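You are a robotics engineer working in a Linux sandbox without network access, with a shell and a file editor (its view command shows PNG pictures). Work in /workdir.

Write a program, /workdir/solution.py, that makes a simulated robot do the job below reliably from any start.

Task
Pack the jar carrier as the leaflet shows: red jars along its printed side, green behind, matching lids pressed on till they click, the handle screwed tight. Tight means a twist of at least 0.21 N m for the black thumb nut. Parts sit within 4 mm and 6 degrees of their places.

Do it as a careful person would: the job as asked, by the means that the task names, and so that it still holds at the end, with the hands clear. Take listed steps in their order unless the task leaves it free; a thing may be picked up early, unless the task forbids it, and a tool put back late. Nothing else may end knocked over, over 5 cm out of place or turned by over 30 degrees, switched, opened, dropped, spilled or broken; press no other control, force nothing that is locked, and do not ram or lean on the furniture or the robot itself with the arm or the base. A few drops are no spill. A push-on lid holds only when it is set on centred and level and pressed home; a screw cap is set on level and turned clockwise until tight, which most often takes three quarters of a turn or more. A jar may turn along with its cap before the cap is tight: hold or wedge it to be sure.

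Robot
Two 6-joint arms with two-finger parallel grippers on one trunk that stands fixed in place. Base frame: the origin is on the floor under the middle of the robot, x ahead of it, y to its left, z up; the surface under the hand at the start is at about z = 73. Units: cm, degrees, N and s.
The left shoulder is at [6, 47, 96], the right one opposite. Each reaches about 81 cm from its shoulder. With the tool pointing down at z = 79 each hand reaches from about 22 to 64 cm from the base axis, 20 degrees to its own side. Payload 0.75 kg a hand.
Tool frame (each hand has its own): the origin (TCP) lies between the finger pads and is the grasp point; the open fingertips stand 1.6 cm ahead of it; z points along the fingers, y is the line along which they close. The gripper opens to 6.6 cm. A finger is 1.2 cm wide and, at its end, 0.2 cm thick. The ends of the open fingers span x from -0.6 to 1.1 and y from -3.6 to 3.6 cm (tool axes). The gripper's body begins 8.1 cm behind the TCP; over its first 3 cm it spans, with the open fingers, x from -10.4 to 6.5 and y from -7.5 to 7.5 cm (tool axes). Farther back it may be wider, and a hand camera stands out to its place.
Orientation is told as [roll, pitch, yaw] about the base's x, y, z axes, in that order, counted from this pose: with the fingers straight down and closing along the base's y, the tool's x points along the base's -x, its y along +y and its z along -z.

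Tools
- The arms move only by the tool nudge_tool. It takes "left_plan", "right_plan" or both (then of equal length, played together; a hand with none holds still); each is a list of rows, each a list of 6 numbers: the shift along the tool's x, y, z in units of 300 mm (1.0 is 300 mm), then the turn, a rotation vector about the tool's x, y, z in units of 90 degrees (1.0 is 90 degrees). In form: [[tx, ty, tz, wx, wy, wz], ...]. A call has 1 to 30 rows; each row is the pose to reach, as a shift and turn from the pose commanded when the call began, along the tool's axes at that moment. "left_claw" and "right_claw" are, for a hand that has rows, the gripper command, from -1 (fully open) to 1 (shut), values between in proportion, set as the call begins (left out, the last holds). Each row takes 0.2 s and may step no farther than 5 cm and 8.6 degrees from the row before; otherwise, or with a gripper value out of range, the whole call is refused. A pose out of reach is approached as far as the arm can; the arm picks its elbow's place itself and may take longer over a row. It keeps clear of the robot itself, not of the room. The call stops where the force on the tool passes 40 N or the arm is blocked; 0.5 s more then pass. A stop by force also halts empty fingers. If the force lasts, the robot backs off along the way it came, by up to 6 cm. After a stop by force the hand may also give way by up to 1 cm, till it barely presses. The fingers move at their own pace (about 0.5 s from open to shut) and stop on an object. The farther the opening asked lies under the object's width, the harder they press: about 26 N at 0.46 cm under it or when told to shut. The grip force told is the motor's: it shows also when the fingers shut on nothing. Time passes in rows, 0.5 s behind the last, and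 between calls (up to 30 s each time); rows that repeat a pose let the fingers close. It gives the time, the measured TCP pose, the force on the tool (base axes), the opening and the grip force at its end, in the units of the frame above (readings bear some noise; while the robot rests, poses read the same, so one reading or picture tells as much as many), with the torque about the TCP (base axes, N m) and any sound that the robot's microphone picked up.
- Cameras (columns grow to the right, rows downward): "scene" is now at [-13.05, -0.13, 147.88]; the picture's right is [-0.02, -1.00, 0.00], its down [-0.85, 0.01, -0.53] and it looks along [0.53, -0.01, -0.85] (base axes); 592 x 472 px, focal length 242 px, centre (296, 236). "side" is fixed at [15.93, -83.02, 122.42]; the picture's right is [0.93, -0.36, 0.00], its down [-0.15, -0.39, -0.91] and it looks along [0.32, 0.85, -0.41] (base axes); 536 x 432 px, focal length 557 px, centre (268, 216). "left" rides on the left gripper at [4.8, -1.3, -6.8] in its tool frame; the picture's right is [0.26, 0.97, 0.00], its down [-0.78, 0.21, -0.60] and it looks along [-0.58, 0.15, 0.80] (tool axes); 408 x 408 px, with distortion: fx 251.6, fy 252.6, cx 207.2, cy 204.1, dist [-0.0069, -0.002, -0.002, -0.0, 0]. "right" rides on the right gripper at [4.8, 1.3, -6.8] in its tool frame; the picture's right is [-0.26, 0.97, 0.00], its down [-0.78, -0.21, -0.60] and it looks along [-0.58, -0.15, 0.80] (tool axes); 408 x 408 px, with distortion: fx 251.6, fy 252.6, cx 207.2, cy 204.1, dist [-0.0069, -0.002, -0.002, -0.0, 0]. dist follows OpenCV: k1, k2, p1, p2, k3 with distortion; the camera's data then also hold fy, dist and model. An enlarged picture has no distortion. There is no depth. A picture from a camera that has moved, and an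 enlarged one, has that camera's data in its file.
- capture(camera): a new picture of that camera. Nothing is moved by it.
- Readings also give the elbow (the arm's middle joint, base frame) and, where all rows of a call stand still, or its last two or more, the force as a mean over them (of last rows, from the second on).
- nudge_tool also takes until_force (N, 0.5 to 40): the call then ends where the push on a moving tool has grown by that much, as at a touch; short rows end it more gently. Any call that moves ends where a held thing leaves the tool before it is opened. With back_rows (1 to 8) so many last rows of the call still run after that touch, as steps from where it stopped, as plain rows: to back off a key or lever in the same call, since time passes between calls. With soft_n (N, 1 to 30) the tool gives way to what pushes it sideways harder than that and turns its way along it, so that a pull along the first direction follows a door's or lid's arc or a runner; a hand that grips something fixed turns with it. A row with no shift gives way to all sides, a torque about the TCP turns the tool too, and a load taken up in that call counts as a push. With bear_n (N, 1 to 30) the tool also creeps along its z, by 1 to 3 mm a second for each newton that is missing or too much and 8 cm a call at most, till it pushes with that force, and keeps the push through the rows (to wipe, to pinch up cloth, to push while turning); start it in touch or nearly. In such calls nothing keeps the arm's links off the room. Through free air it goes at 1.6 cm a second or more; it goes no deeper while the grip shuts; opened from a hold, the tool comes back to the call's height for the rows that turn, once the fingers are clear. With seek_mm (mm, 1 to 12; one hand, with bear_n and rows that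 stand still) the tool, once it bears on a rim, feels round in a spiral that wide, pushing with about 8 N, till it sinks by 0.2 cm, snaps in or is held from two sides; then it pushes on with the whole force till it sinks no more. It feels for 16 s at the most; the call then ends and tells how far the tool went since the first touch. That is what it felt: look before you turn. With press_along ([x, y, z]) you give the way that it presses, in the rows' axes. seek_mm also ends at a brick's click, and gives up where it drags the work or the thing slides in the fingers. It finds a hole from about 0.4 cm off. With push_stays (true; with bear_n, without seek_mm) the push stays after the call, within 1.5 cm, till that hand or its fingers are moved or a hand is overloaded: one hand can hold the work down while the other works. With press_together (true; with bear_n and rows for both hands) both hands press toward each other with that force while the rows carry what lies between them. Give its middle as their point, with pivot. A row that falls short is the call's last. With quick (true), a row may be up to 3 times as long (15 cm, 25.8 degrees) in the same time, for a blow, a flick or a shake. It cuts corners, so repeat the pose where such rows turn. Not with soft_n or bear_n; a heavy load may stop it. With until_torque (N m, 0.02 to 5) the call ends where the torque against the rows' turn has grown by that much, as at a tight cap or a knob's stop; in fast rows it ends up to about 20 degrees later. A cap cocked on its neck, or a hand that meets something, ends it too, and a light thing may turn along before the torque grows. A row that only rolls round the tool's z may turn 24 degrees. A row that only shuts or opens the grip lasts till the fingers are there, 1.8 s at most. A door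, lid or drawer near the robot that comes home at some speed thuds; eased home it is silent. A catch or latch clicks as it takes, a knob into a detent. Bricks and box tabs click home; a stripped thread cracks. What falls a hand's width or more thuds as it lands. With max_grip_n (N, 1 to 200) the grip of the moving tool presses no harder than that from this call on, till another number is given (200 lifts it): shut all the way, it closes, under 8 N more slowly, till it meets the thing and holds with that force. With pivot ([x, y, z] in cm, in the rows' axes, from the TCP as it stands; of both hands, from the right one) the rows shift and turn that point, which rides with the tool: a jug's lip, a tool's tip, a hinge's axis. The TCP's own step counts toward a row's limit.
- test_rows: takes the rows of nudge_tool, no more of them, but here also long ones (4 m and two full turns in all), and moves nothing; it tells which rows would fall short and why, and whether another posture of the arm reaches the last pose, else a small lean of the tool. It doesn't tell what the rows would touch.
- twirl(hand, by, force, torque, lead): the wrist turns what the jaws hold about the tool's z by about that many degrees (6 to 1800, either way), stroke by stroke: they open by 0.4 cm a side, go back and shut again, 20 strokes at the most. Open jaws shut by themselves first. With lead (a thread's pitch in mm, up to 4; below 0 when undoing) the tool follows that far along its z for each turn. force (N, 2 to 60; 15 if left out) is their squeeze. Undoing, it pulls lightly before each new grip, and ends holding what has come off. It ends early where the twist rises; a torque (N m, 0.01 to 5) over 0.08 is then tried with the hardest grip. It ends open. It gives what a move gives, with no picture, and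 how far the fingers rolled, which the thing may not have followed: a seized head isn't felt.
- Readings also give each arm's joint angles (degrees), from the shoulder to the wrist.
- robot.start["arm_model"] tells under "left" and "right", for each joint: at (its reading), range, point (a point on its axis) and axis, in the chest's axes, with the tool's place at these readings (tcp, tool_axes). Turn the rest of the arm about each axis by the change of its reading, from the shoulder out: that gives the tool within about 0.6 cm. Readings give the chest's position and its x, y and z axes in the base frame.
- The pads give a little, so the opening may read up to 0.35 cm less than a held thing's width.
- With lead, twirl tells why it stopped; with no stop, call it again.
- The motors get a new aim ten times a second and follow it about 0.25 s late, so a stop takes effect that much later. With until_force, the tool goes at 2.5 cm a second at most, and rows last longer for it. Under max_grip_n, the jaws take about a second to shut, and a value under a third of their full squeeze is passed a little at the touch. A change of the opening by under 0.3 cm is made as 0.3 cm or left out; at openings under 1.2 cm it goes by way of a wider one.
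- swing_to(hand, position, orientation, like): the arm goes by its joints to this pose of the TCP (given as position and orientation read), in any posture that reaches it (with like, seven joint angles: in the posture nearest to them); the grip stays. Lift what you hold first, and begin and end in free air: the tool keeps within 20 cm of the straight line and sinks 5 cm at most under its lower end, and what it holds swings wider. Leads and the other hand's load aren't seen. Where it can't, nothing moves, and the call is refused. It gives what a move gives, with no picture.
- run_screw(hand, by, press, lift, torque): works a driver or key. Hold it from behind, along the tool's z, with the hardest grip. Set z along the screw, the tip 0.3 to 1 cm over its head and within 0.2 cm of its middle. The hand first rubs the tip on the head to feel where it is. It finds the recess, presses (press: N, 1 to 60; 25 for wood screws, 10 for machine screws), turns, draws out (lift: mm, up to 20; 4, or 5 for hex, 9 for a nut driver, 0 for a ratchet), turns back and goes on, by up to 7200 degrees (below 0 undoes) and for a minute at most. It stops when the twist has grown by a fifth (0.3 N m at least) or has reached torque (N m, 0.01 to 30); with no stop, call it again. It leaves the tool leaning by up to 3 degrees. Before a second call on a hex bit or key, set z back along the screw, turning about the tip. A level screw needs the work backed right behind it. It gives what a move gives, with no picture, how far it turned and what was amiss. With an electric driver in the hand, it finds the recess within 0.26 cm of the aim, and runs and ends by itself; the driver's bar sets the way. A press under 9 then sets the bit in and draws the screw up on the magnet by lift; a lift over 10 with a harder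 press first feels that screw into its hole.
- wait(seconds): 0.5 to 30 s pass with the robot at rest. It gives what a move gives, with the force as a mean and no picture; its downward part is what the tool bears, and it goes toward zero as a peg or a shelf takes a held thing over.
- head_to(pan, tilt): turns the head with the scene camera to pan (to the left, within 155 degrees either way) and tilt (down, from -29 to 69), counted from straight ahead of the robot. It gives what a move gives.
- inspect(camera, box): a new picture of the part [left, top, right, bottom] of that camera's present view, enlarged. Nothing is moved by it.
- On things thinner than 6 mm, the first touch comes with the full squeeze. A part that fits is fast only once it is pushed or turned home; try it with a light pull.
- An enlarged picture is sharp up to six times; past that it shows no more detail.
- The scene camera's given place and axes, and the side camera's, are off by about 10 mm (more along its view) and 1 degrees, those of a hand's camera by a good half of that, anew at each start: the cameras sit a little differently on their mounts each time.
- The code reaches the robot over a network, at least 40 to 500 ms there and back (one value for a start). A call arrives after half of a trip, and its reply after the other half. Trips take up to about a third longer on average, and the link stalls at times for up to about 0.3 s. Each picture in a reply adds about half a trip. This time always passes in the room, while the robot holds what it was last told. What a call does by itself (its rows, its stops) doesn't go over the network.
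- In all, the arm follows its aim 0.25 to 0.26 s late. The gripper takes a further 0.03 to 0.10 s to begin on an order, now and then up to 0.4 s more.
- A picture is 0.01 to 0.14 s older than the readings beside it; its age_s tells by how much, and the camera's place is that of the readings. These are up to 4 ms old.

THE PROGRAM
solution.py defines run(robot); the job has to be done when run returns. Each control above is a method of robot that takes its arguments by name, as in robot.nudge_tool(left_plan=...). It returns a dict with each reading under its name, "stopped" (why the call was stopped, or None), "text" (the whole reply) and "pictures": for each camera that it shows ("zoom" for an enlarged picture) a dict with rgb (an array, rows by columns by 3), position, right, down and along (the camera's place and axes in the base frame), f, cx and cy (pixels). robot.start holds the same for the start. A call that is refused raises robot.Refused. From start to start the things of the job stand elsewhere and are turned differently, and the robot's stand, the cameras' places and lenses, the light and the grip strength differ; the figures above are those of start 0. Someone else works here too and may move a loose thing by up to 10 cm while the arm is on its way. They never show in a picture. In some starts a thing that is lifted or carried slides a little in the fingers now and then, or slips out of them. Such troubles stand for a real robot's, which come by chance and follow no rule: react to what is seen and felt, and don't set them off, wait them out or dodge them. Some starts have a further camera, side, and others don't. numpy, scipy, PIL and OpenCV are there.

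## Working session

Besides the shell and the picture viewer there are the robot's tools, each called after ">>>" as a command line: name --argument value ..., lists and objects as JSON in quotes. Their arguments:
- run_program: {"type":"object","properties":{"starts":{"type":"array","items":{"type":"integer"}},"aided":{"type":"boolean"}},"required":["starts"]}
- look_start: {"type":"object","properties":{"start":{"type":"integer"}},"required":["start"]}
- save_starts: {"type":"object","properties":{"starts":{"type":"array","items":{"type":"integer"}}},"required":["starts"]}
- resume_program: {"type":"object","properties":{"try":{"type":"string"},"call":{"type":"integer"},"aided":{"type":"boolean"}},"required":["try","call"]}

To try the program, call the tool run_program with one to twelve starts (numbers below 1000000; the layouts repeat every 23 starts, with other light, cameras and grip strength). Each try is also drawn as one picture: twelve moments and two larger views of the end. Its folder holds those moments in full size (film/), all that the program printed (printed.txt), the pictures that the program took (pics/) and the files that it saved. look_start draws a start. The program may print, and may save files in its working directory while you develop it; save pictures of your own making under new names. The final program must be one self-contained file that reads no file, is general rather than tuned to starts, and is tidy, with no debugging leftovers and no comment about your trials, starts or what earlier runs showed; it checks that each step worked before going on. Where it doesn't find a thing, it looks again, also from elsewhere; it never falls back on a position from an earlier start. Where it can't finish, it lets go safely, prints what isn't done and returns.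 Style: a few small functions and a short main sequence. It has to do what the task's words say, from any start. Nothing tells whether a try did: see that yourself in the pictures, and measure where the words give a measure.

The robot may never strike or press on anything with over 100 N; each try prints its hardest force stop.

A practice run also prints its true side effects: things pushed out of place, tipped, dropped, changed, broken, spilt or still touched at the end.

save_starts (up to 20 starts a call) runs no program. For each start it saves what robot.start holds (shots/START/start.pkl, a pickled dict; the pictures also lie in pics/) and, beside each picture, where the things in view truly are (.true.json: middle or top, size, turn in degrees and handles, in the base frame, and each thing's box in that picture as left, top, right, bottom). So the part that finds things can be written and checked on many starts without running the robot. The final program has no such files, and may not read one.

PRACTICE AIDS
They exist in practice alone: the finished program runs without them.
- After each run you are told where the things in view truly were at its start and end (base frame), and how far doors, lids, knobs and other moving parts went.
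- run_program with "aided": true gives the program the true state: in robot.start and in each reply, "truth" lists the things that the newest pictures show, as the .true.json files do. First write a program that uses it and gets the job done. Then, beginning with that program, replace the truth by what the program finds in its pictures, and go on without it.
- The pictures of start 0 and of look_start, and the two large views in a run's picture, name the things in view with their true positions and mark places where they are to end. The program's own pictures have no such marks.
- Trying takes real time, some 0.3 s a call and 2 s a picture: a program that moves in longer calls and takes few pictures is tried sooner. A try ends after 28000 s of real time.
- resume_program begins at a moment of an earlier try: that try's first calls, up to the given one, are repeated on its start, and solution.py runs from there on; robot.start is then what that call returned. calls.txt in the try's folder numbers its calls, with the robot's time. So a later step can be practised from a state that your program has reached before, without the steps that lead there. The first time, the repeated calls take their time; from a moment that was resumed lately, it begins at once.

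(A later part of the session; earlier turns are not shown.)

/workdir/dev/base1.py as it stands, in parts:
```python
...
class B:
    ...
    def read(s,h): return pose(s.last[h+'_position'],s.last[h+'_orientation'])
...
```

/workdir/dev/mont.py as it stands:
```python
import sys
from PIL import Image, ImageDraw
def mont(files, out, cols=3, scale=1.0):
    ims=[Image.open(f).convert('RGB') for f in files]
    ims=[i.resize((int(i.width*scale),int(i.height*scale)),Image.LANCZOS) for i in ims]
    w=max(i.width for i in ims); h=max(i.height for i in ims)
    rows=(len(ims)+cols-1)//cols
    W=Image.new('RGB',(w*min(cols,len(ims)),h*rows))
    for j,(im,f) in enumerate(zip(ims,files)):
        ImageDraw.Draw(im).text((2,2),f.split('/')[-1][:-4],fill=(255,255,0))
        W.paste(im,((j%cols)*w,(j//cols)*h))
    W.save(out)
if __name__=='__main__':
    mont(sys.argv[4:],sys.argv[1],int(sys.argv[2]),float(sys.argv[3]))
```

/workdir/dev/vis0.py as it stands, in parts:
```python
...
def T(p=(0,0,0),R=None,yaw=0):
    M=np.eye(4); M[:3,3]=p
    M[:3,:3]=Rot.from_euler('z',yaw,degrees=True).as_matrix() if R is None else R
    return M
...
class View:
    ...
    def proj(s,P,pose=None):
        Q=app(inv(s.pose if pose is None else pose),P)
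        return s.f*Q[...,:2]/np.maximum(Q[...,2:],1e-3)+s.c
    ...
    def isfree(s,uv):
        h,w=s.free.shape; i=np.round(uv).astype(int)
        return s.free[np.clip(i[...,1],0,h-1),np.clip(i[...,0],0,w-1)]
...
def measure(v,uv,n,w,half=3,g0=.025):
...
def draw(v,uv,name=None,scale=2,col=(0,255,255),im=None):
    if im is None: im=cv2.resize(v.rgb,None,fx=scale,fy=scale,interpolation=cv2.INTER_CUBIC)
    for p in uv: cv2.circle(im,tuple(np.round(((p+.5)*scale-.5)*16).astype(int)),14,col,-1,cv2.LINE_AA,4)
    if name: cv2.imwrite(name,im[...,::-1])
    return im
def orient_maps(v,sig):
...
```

View /tmp/a.png

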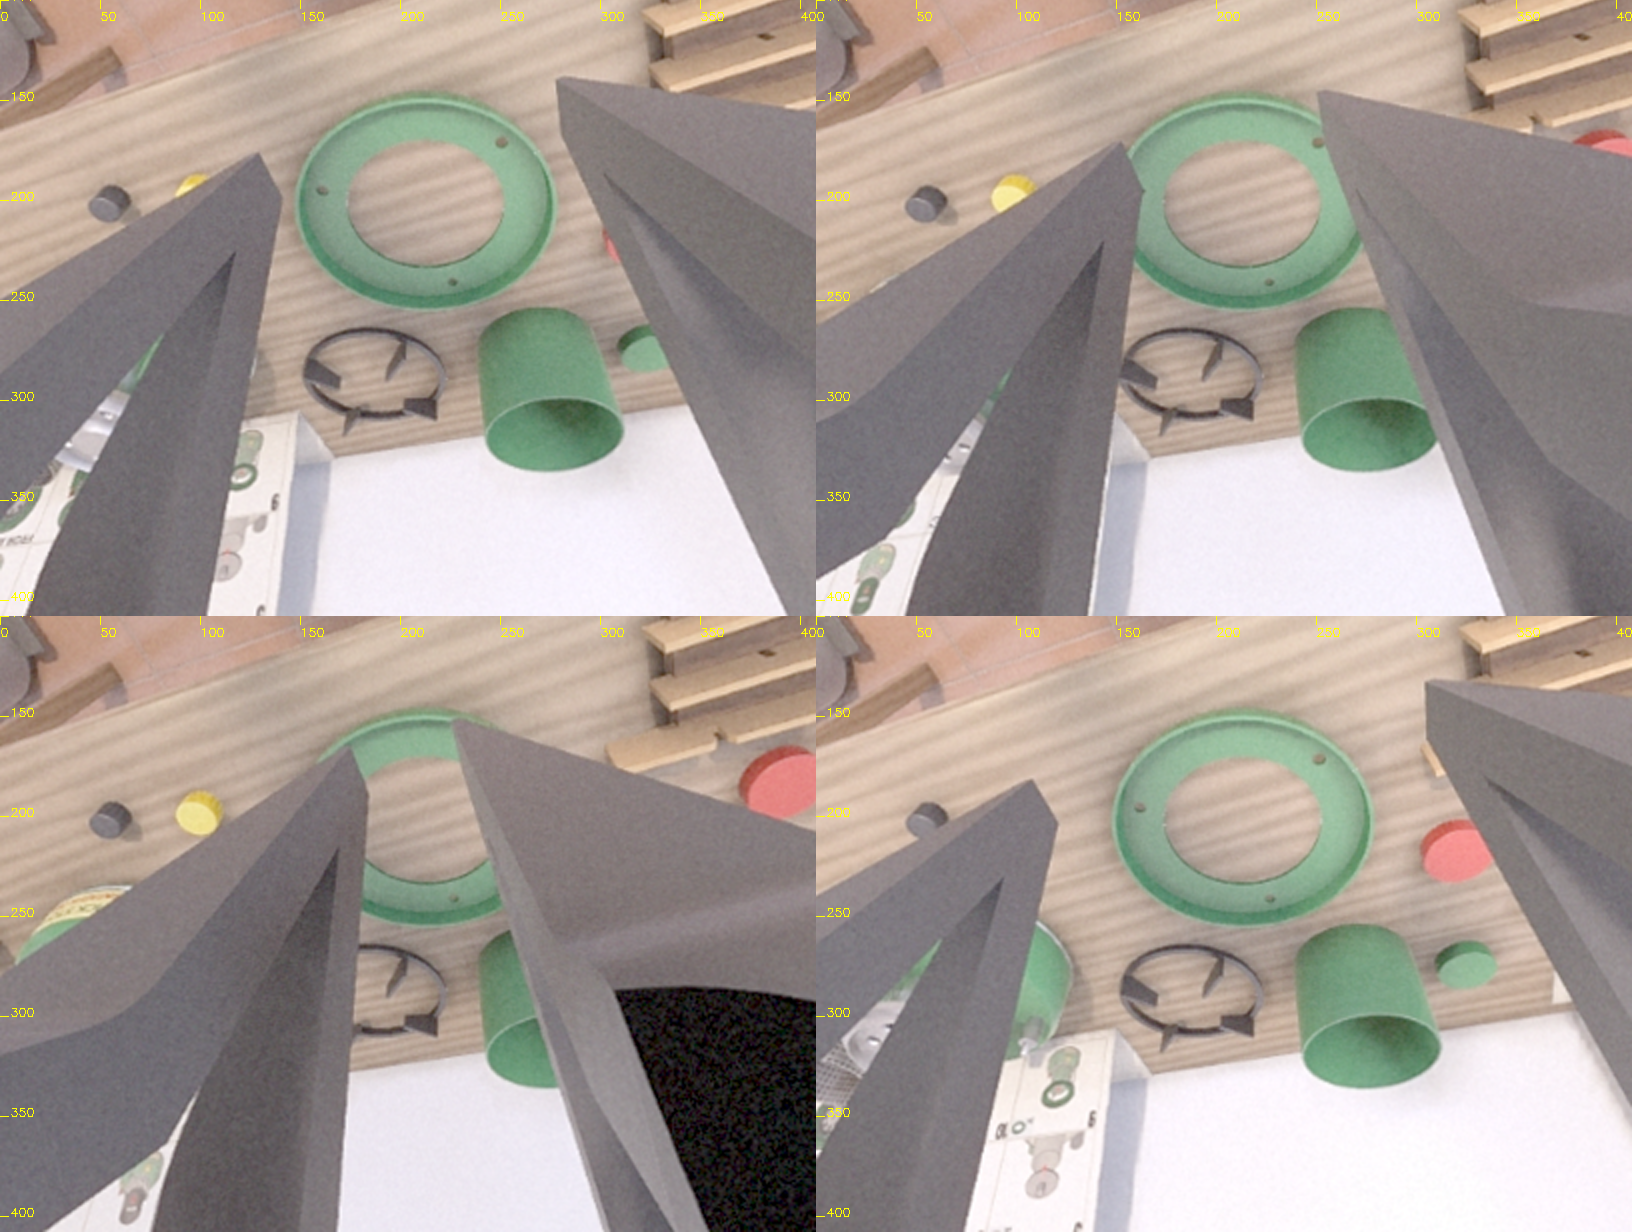

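```bash
mkdir -p /workdir/src; cd /workdir; cat > src/a_geometry.py <<'E'
"""Packs the jar carrier as its leaflet shows. Lengths are in cm, angles in degrees."""
import itertools

import cv2
import numpy as np
from scipy.spatial import ConvexHull
from scipy.spatial.transform import Rotation

TABLE = 73.0
SIDE = {"left": 1, "right": -1}
inv = np.linalg.inv
norm = np.linalg.norm


# ---------------------------------------------------------------- frames

def frame(position=(0, 0, 0), rotation=np.eye(3)):
    pose = np.eye(4)
    pose[:3, 3], pose[:3, :3] = position, rotation
    return pose


def shift(x=0.0, y=0.0, z=0.0):
    return frame((x, y, z))


def turn(axis, angle):
    i, j = {"x": (1, 2), "y": (2, 0), "z": (0, 1)}[axis]
    c, s = np.cos(np.radians(angle)), np.sin(np.radians(angle))
    pose = np.eye(4)
    pose[[i, i, j, j], [i, j, i, j]] = c, -s, s, c
    return pose


def standing(x, y, yaw=0.0, z=TABLE):
    return shift(x, y, z) @ turn("z", yaw)


def yaw_of(pose):
    return np.degrees(np.arctan2(pose[1, 0], pose[0, 0]))


def tilt_of(pose):
    return np.degrees(np.arccos(np.clip(pose[2, 2], -1, 1)))


def twist(vector):
    """The pose for a shift and a rotation vector in radians."""
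    return frame(vector[:3], cv2.Rodrigues(np.asarray(vector[3:], float))[0])


def untwist(pose):
    return np.r_[pose[:3, 3], Rotation.from_matrix(pose[:3, :3]).as_rotvec()]


def adjoint(pose):
    """Carries a small twist from the axes of `pose` into those of its parent."""
    rotation, matrix = pose[:3, :3], np.zeros((6, 6))
    matrix[:3, :3] = matrix[3:, 3:] = rotation
    matrix[:3, 3:] = np.cross(pose[:3, 3], rotation.T).T
    return matrix


def apply(pose, points):
    """Moves points by one pose, or by each of a stack of poses."""
    moved = np.asarray(points) @ np.swapaxes(pose[..., :3, :3], -1, -2)
    return moved + (pose[:3, 3] if pose.ndim == 2 else pose[..., None, :3, 3])


def spread(cm, degrees):
    """The covariance of a small twist with these deviations along and about the axes."""
    return np.diag(np.r_[np.broadcast_to(cm, 3), np.radians(np.broadcast_to(degrees, 3))] ** 2)


# ---------------------------------------------------------------- arm kinematics

UPPER_ARM, FOREARM, WRIST = 30.594, 30.0, 20.0
JOINT_AXES = "zyyxyx"
LINKS = (0, UPPER_ARM, FOREARM, 0, 0, WRIST)
DOWN = turn("y", 180)


def shoulder(hand):
    return np.array([6.0, 47.0 * SIDE[hand], 96.0])


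def tool_at(position, orientation):
    return frame(position, Rotation.from_euler("xyz", orientation, degrees=True).as_matrix()) @ DOWN


def joint_frames(hand, joints):
    """The frame of each joint, and last that of the tool."""
    pose, frames = frame(shoulder(hand)), []
    for axis, angle, link in zip(JOINT_AXES, joints, LINKS):
        frames.append(pose @ turn(axis, angle))
        pose = frames[-1] @ shift(link)
    return frames + [pose @ turn("y", 90)]


def wrist_reach(hand, tool):
    """From the shoulder to the wrist's centre, for one tool pose or a stack of them."""
    return tool[..., :3, 3] - WRIST * tool[..., :3, 2] - shoulder(hand)


def joints_for(hand, tool):
    wrist = wrist_reach(hand, tool)
    length = norm(wrist)
    elbow = np.arccos(np.clip((length ** 2 - UPPER_ARM ** 2 - FOREARM ** 2) / (2 * UPPER_ARM * FOREARM), -1, 1))
    lift = np.arcsin(wrist[2] / length) + np.arctan2(FOREARM * np.sin(elbow), UPPER_ARM + FOREARM * np.cos(elbow))
    arm = np.degrees([np.arctan2(wrist[1], wrist[0]), -lift, elbow])
    rest = turn("y", -arm[1] - arm[2]) @ turn("z", -arm[0]) @ tool @ turn("y", -90)
    return np.r_[arm, Rotation.from_matrix(rest[:3, :3]).as_euler("XYX", degrees=True)]

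E
cat > dev/finger.py <<'E'
import sys,pickle,glob; sys.path.insert(0,'dev')
from vis0 import View,measure
exec(open('src/a_geometry.py').read())
from scipy.optimize import least_squares
np.set_printoptions(suppress=True,linewidth=200,precision=3)
names='ap am y0 t bp bm yi yo zt'.split(); S0=np.array([.6,.6,0,.2,2.7,2.7,.45,2.7,1.6]); ZB=-4
def corners(S,w,s):
    ap,am,y0,t,bp,bm,yi,yo,zt=S
    c=np.array([[ap,y0,zt],[ap,y0+t,zt],[-am,y0+t,zt],[-am,y0,zt],[bp,yi,ZB],[bp,yo,ZB],[-bm,yo,ZB],[-bm,yi,ZB]])
    c[:,1]=s*(c[:,1]+w/2); return c
EDG=[(0,1),(1,2),(2,3),(3,0),(0,4),(1,5),(2,6),(3,7)]
def samples(v,S,cam):
    out=[]
    for s in(-1,1):
        c=corners(S,v.w,s); uv=v.proj(c,cam); hull=list(cv2.convexHull(uv.astype(np.float32),returnPoints=False).ravel())
        for a,b in zip(hull,hull[1:]+hull[:1]):
            if (a,b) in EDG or (b,a) in EDG:
                if a>b: a,b=b,a
                L=norm(uv[a]-uv[b]); 
                if L<14: continue
                ts=np.linspace(.03,.7,24) if b>3 else np.linspace(.25,.75,5)
                d=(uv[b]-uv[a])/L
                for t in ts:
                    if v.isfree(v.proj(c[a]*(1-t)+c[b]*t,cam)): out.append((s,a,b,t,-d[1],d[0]))
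    return np.array(out)
def pix(v,S,cam,sm):
    C=np.array([corners(S,v.w,-1),corners(S,v.w,1)]); i=(sm[:,0]>0).astype(int); t=sm[:,3:4]
    return v.proj(C[i,sm[:,1].astype(int)]*(1-t)+C[i,sm[:,2].astype(int)]*t,cam)
G=[]
for f in sorted(glob.glob('runs/005_*/log.pkl')+glob.glob('runs/00[78]_*/log.pkl')):
    L=pickle.load(open(f,'rb'))
    for h in SIDE:
        V=[]
        for e in L['log']:
            if e['cam']==h and e['box'] is None:
                v=View(e['pic']); v.w=e['read'][h+'_gripper_width']; v.m=inv(tool_at(e['read'][h+'_position'],e['read'][h+'_orientation']))@v.told; V.append(v)
        if V: G.append(dict(f=f,h=h,V=V[:4],m0=V[0].m,x=np.zeros(6)))
print(len(G))
for h in SIDE:
    M=np.array([np.r_[g['m0'][:3,3],np.degrees(untwist(g['m0'])[3:])] for g in G if g['h']==h]); print(h,M.mean(0),M.std(0))
from vis0 import orient_maps
S=S0.copy()
for g in G:   # coarse: translation search on the most open picture
    v=max(g['V'],key=lambda v:v.w); sm=samples(v,S,g['m0']); M=sum(orient_maps(u,2.) for u in g['V'] if abs(u.w-v.w)<.05); k=np.round(np.arctan2(sm[:,5],sm[:,4])/np.pi*12).astype(int)%12
    C=np.array([corners(S,v.w,-1),corners(S,v.w,1)]); i=(sm[:,0]>0).astype(int); t=sm[:,3:4]; P=apply(inv(g['m0']),C[i,sm[:,1].astype(int)]*(1-t)+C[i,sm[:,2].astype(int)]*t)
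    r=np.arange(-1.2,1.21,.06); D=np.array(list(itertools.product(r,r,r[::3]))); q=P[None]-D[:,None]; u=np.round(v.f*q[...,:2]/q[...,2:]+v.c).astype(int).clip(0,407)
    g['x'][:3]=D[M[k[None],u[...,1],u[...,0]].sum(1).argmax()]
sg=np.r_[.35,.35,.35,np.radians([.5,.5,.5])]
for w in [10,8,6,5,4,3,3,2,2,1.5,1.5]:
    n=9+6*len(G); H=np.zeros((n,n)); b=np.zeros(n); res=[]
    for j,g in enumerate(G):
        idx=np.r_[0:9,9+6*j:15+6*j]; g['in']=[]
        for v in g['V']:
            cam=g['m0']@twist(g['x']); sm=samples(v,S,cam); uv=pix(v,S,cam,sm); off,wt=measure(v,uv,sm[:,4:],w); f=lambda S,x:(pix(v,S,g['m0']@twist(x),sm)*sm[:,4:]).sum(1); r0=f(S,g['x'])
            J=np.array([(f(S+d[:9],g['x']+d[9:])-r0)/1e-5 for d in np.eye(15)*1e-5]).T; W=wt/(1+(off/(w/4))**2)/.5**2/5
            H[np.ix_(idx,idx)]+=J.T@(J*W[:,None]); b[idx]+=J.T@(W*off); g['in'].append(np.mean(np.abs(off)<.5))
        k=idx[9:]; H[k,k]+=1/sg**2; b[k]-=g['x']/sg**2
    s=np.r_[[.3]*8,.0001]; k=np.arange(9); H[k,k]+=1/s**2; b[k]+=(S0-S)/s**2
    x=np.linalg.solve(H,b); S+=x[:9]
    for j,g in enumerate(G): g['x']+=x[9+6*j:15+6*j]
print(dict(zip(names,S.round(3)))); print(np.sqrt(np.diag(inv(H)))[:15])
print(np.round([np.mean(g['in']) for g in G],2))
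for h in SIDE:
    X=np.array([np.r_[g['x'][:3],np.degrees(g['x'][3:])] for g in G if g['h']==h]); print(h,X.mean(0),X.std(0))
from vis0 import draw
ims=[]
for g in G[:2]:
    for v in (g['V'][0],g['V'][2]):
        cam=g['m0']@twist(g['x']); ims.append(draw(v,pix(v,S,cam,samples(v,S,cam)))[200:700])
cv2.imwrite('/tmp/a.png',np.vstack([np.hstack(ims[:2]),np.hstack(ims[2:4])])[...,::-1])
E
python3 dev/finger.py
```

```text
46
left [  4.813  -1.268  -6.723 -31.133 -23.977  72.439] [0.051 0.051 0.029 0.062 0.055 0.059]
right [  4.737   1.258  -6.799 -25.678 -33.385 100.825] [0.046 0.043 0.03  0.041 0.064 0.065]
{'ap': np.float64(0.529), 'am': np.float64(0.792), 'y0': np.float64(0.018), 't': np.float64(0.511), 'bp': np.float64(2.636), 'bm': np.float64(2.735), 'yi': np.float64(0.536), 'yo': np.float64(2.524), 'zt': np.float64(1.6)}
[0.051 0.051 0.006 0.032 0.052 0.056 0.012 0.097 0.    0.046 0.053 0.045 0.004 0.004 0.002]
[0.47 0.6  0.29 0.25 0.2  0.38 0.46 0.64 0.27 0.34 0.31 0.35 0.38 0.34 0.34 0.39 0.5  0.35 0.31 0.33 0.44 0.57 0.59 0.31 0.28 0.3  0.42 0.39 0.63 0.63 0.36 0.51 0.58 0.64 0.33 0.33 0.36 0.27 0.34
 0.34 0.56 0.34 0.59 0.54 0.48 0.33]
left [ 0.079  0.003 -0.004  0.008  0.051  0.064] [0.283 0.291 0.314 0.214 0.278 0.306]
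right [-0.006 -0.022  0.03  -0.019  0.067 -0.107] [0.305 0.341 0.479 0.213 0.186 0.185]
```

View /tmp/a.png

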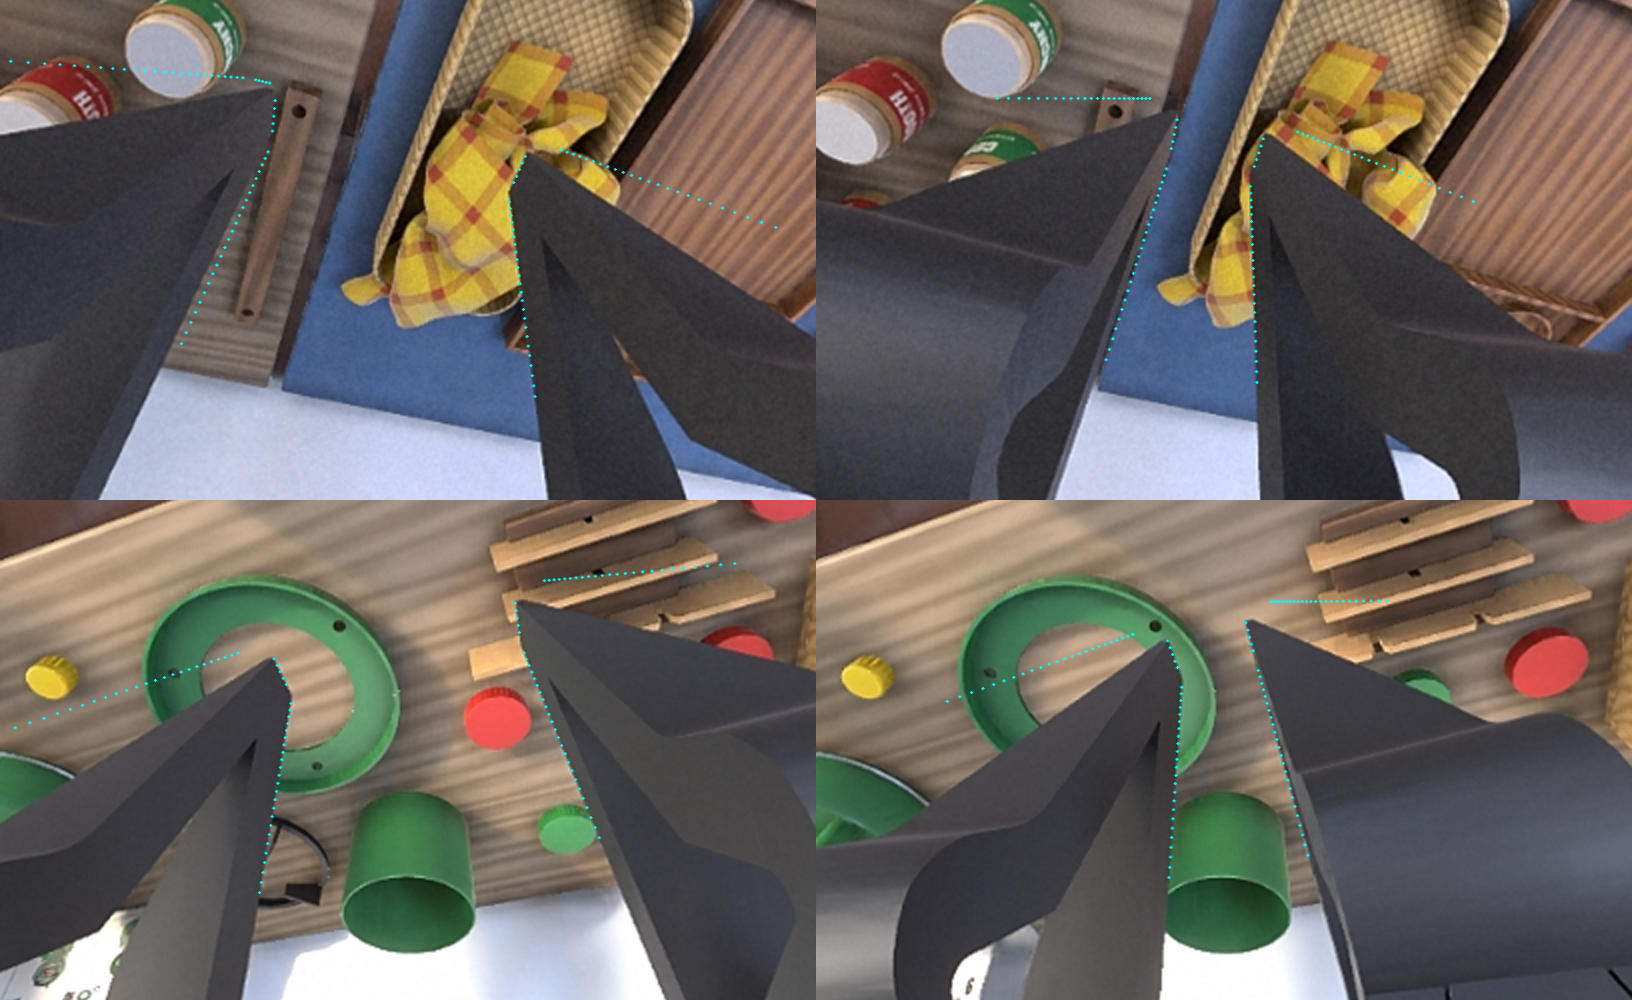

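```bash
cd /workdir; python3 - <<'E'
s=open('dev/finger.py').read()
s=s.replace("'ap am y0 t bp bm yi yo zt'","'ap am y0 t bp bm yi yo zt bo'").replace("[.6,.6,0,.2,2.7,2.7,.45,2.7,1.6]","[.6,.6,0,.15,2.3,2.7,.5,2.7,1.6,1.9]").replace("ap,am,y0,t,bp,bm,yi,yo,zt=S","ap,am,y0,t,bp,bm,yi,yo,zt,bo=S").replace("[bp,yo,ZB],[-bm,yo,ZB]","[bo,yo,ZB],[-bo,yo,ZB]")
s=s.replace("n=9+6","n=10+6").replace("0:9,9+6*j:15+6*j","0:10,10+6*j:16+6*j").replace("d[:9]","d[:10]").replace("d[9:]","d[10:]").replace("np.eye(15)","np.eye(16)").replace("idx[9:]","idx[10:]").replace("[.3]*8,.0001]","[.3]*8,.0001,.3]").replace("np.arange(9)","np.arange(10)").replace("x[:9]","x[:10]").replace("x[9+6*j:15+6*j]","x[10+6*j:16+6*j]")
s=s.replace("[10,8,6,5,4,3,3,2,2,1.5,1.5]","[16,16,12,12,10,8,6,5,4,3,3,2,2,1.5,1.5]").replace("print(dict(zip(names,S.round(3))))","print(names,S)")
open('dev/finger.py','w').write(s)
E
python3 dev/finger.py
```

```text
46
left [  4.813  -1.268  -6.723 -31.133 -23.977  72.439] [0.051 0.051 0.029 0.062 0.055 0.059]
right [  4.737   1.258  -6.799 -25.678 -33.385 100.825] [0.046 0.043 0.03  0.041 0.064 0.065]
['ap', 'am', 'y0', 't', 'bp', 'bm', 'yi', 'yo', 'zt', 'bo'] [ 0.634  0.333 -0.004  0.217  2.3    2.319  0.544  2.638  1.6    1.768]
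[0.05  0.05  0.004 0.019 0.3   0.052 0.008 0.031 0.    0.05  0.031 0.044 0.035 0.003 0.003]
[0.94 0.95 0.95 0.97 0.87 0.96 0.88 0.97 0.95 0.98 0.49 0.94 0.98 0.95 0.94 0.98 0.96 0.51 0.91 0.99 0.87 0.86 0.97 0.96 0.96 0.99 0.97 0.99 0.94 0.9  0.38 0.98 0.88 0.96 0.98 0.98 0.95 0.96 0.97
 0.57 0.99 0.97 0.98 0.98 0.87 0.98]
left [ 0.     0.121 -0.095  0.002  0.006 -0.101] [0.474 0.358 0.608 0.279 0.39  0.529]
right [ 0.027  0.014 -0.042 -0.061 -0.045 -0.155] [0.367 0.35  0.724 0.324 0.347 0.503]
```

View /tmp/a.png

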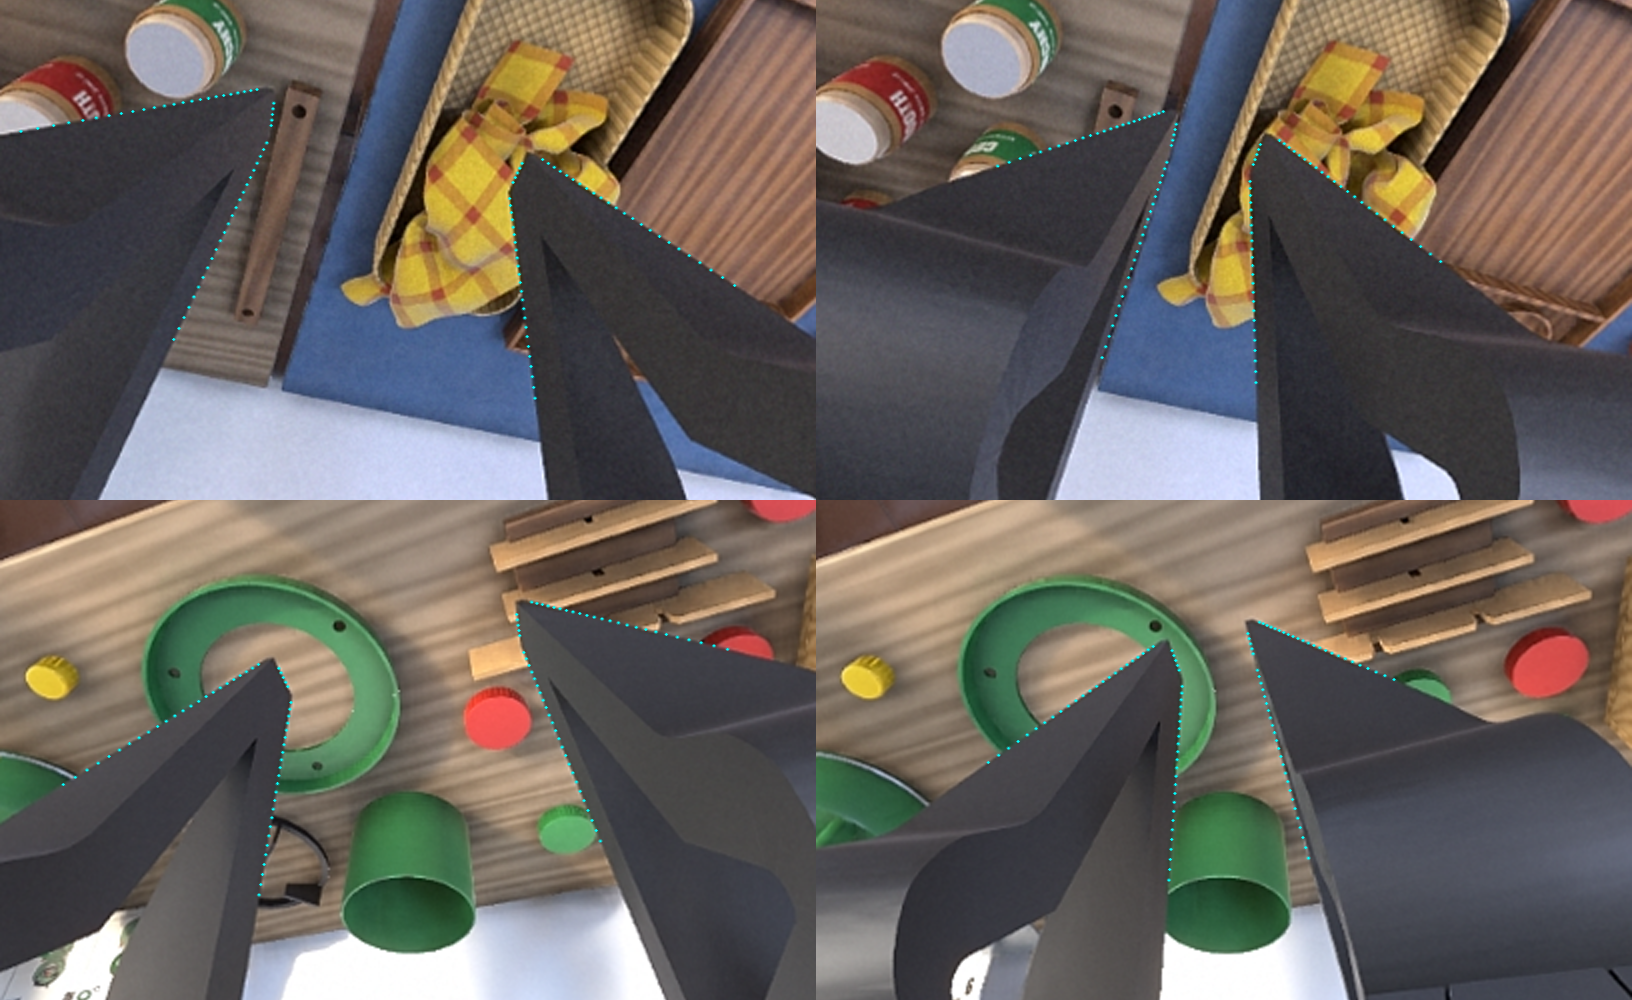

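```bash
cd /workdir; python3 - <<'E'
import pickle,numpy as np,cv2,sys,glob
sys.path.insert(0,'dev')
from vis0 import *
rows=[]
for n in (0,6,16):
    L=pickle.load(open(glob.glob(f'runs/00[78]_start{n}/log.pkl')[0],'rb')); e=[e for e in L['log'] if e['tag']=='all'][0]; v=View(e['pic'])
    g=np.array([[x,y,73] for x in np.arange(36,68,1.) for y in np.arange(-30,30,1.)]); uv=np.round(v.proj(g)).astype(int)
    I=np.log(cv2.GaussianBlur(v.rgb.astype(np.float32),(0,0),.8)+6); ref=np.median(I[uv[:,1],uv[:,0]],0); I-=ref; print(np.exp(ref))
    a=I[...,0]-I[...,1]; b=I[...,1]-I[...,2]; l=I[...,1]
    f=lambda x,s:cv2.applyColorMap(np.clip(128+x*s,0,255).astype(np.uint8),cv2.COLORMAP_TURBO)[130:360]
    rows.append(np.hstack([f(a,300),f(b,250),f(l,110)]))
cv2.imwrite('/tmp/a.png',np.vstack(rows))
# told mount variation within a start
exec(open('src/a_geometry.py').read()); np.set_printoptions(suppress=True,precision=3)
L=pickle.load(open('runs/004_start0/log.pkl','rb')); M=[]
for e in L['log']:
    if e['cam']=='right' and e['box'] is None:
        v=View(e['pic']); M.append(inv(tool_at(e['read']['right_position'],e['read']['right_orientation']))@v.told)
D=np.array([untwist(inv(M[0])@m) for m in M]); print(D[:,:3].std(0),np.degrees(D[:,3:].std(0)))
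E
```

```text
[101.97651  82.15318  64.12148]
[118.404526  90.87476   71.71537 ]
[127.45654 102.27352  82.06087]
[0.035 0.015 0.021] [0.055 0.041 0.032]
```

View /tmp/a.png

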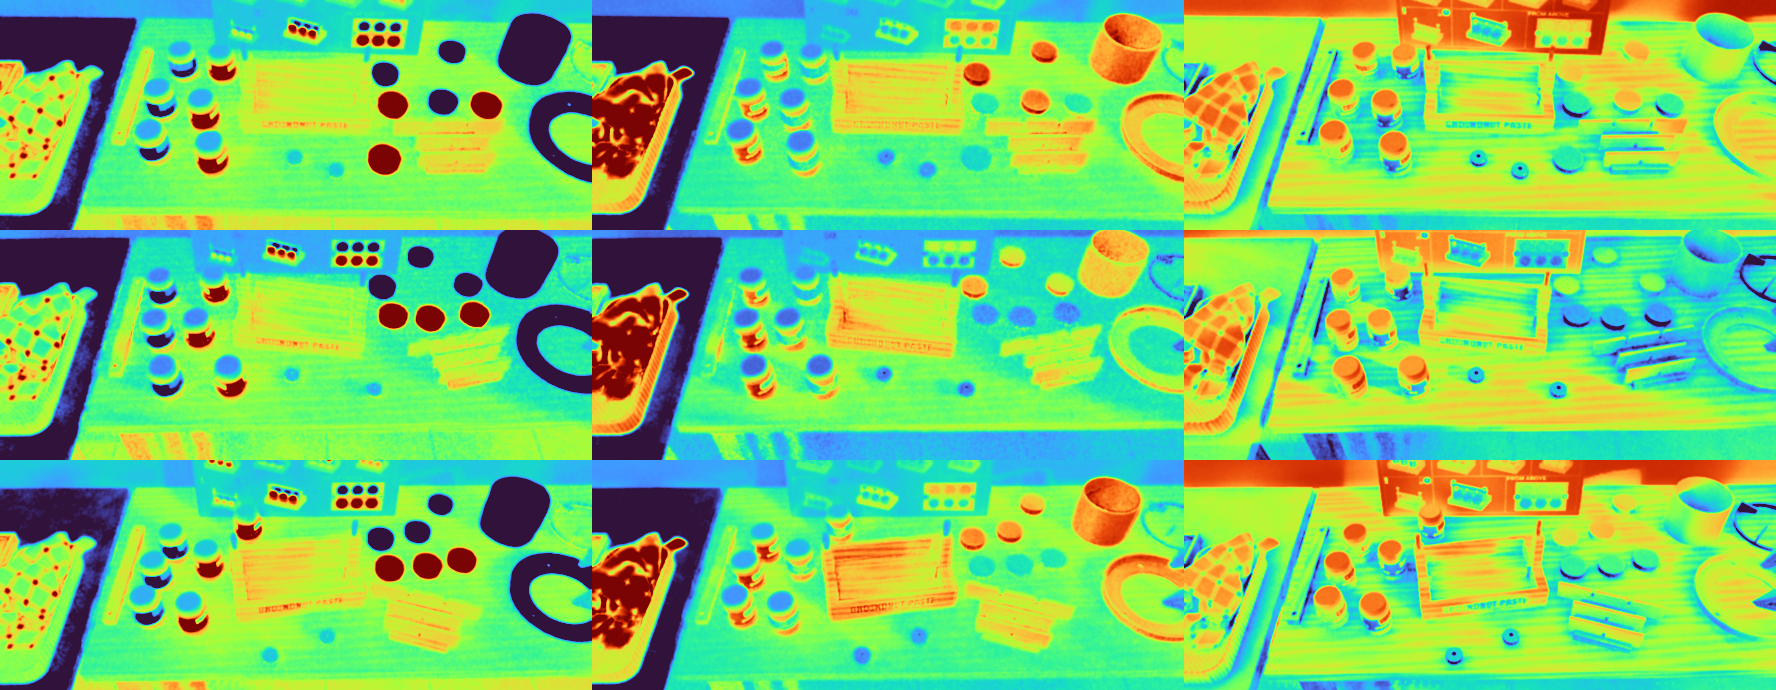

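```bash
cd /workdir; python3 - <<'E'
import pickle,numpy as np,cv2,sys,glob
sys.path.insert(0,'dev')
from vis0 import View
exec(open('src/a_geometry.py').read()); np.set_printoptions(suppress=True,precision=3)
for h in SIDE:
    M=[]
    for n in range(20):
        s=pickle.load(open(f'shots/{n}/start.pkl','rb')); M.append(inv(tool_at(s[h+'_position'],s[h+'_orientation']))@View(s['pictures'][h]).told)
    D=np.array([untwist(inv(M[0])@m) for m in M]); print(np.mean(M,0)[:3],D[:,:3].std(0),np.degrees(D[:,3:].std(0)))
E
P=runs/004_start0/pics; python3 dev/mont.py /tmp/a.png 3 1.3 $P/007_zoom.png $P/009_zoom.png $P/010_zoom.png $P/091_zoom.png $P/099_zoom.png $P/102_zoom.png
```

```text
[[ 0.256 -0.776 -0.577  4.758]
 [ 0.967  0.205  0.153 -1.252]
 [-0.    -0.597  0.803 -6.699]] [0.041 0.042 0.029] [0.046 0.068 0.052]
[[-0.256 -0.776 -0.577  4.744]
 [ 0.967 -0.206 -0.153  1.265]
 [-0.    -0.596  0.803 -6.81 ]] [0.054 0.034 0.033] [0.069 0.036 0.06 ]
```

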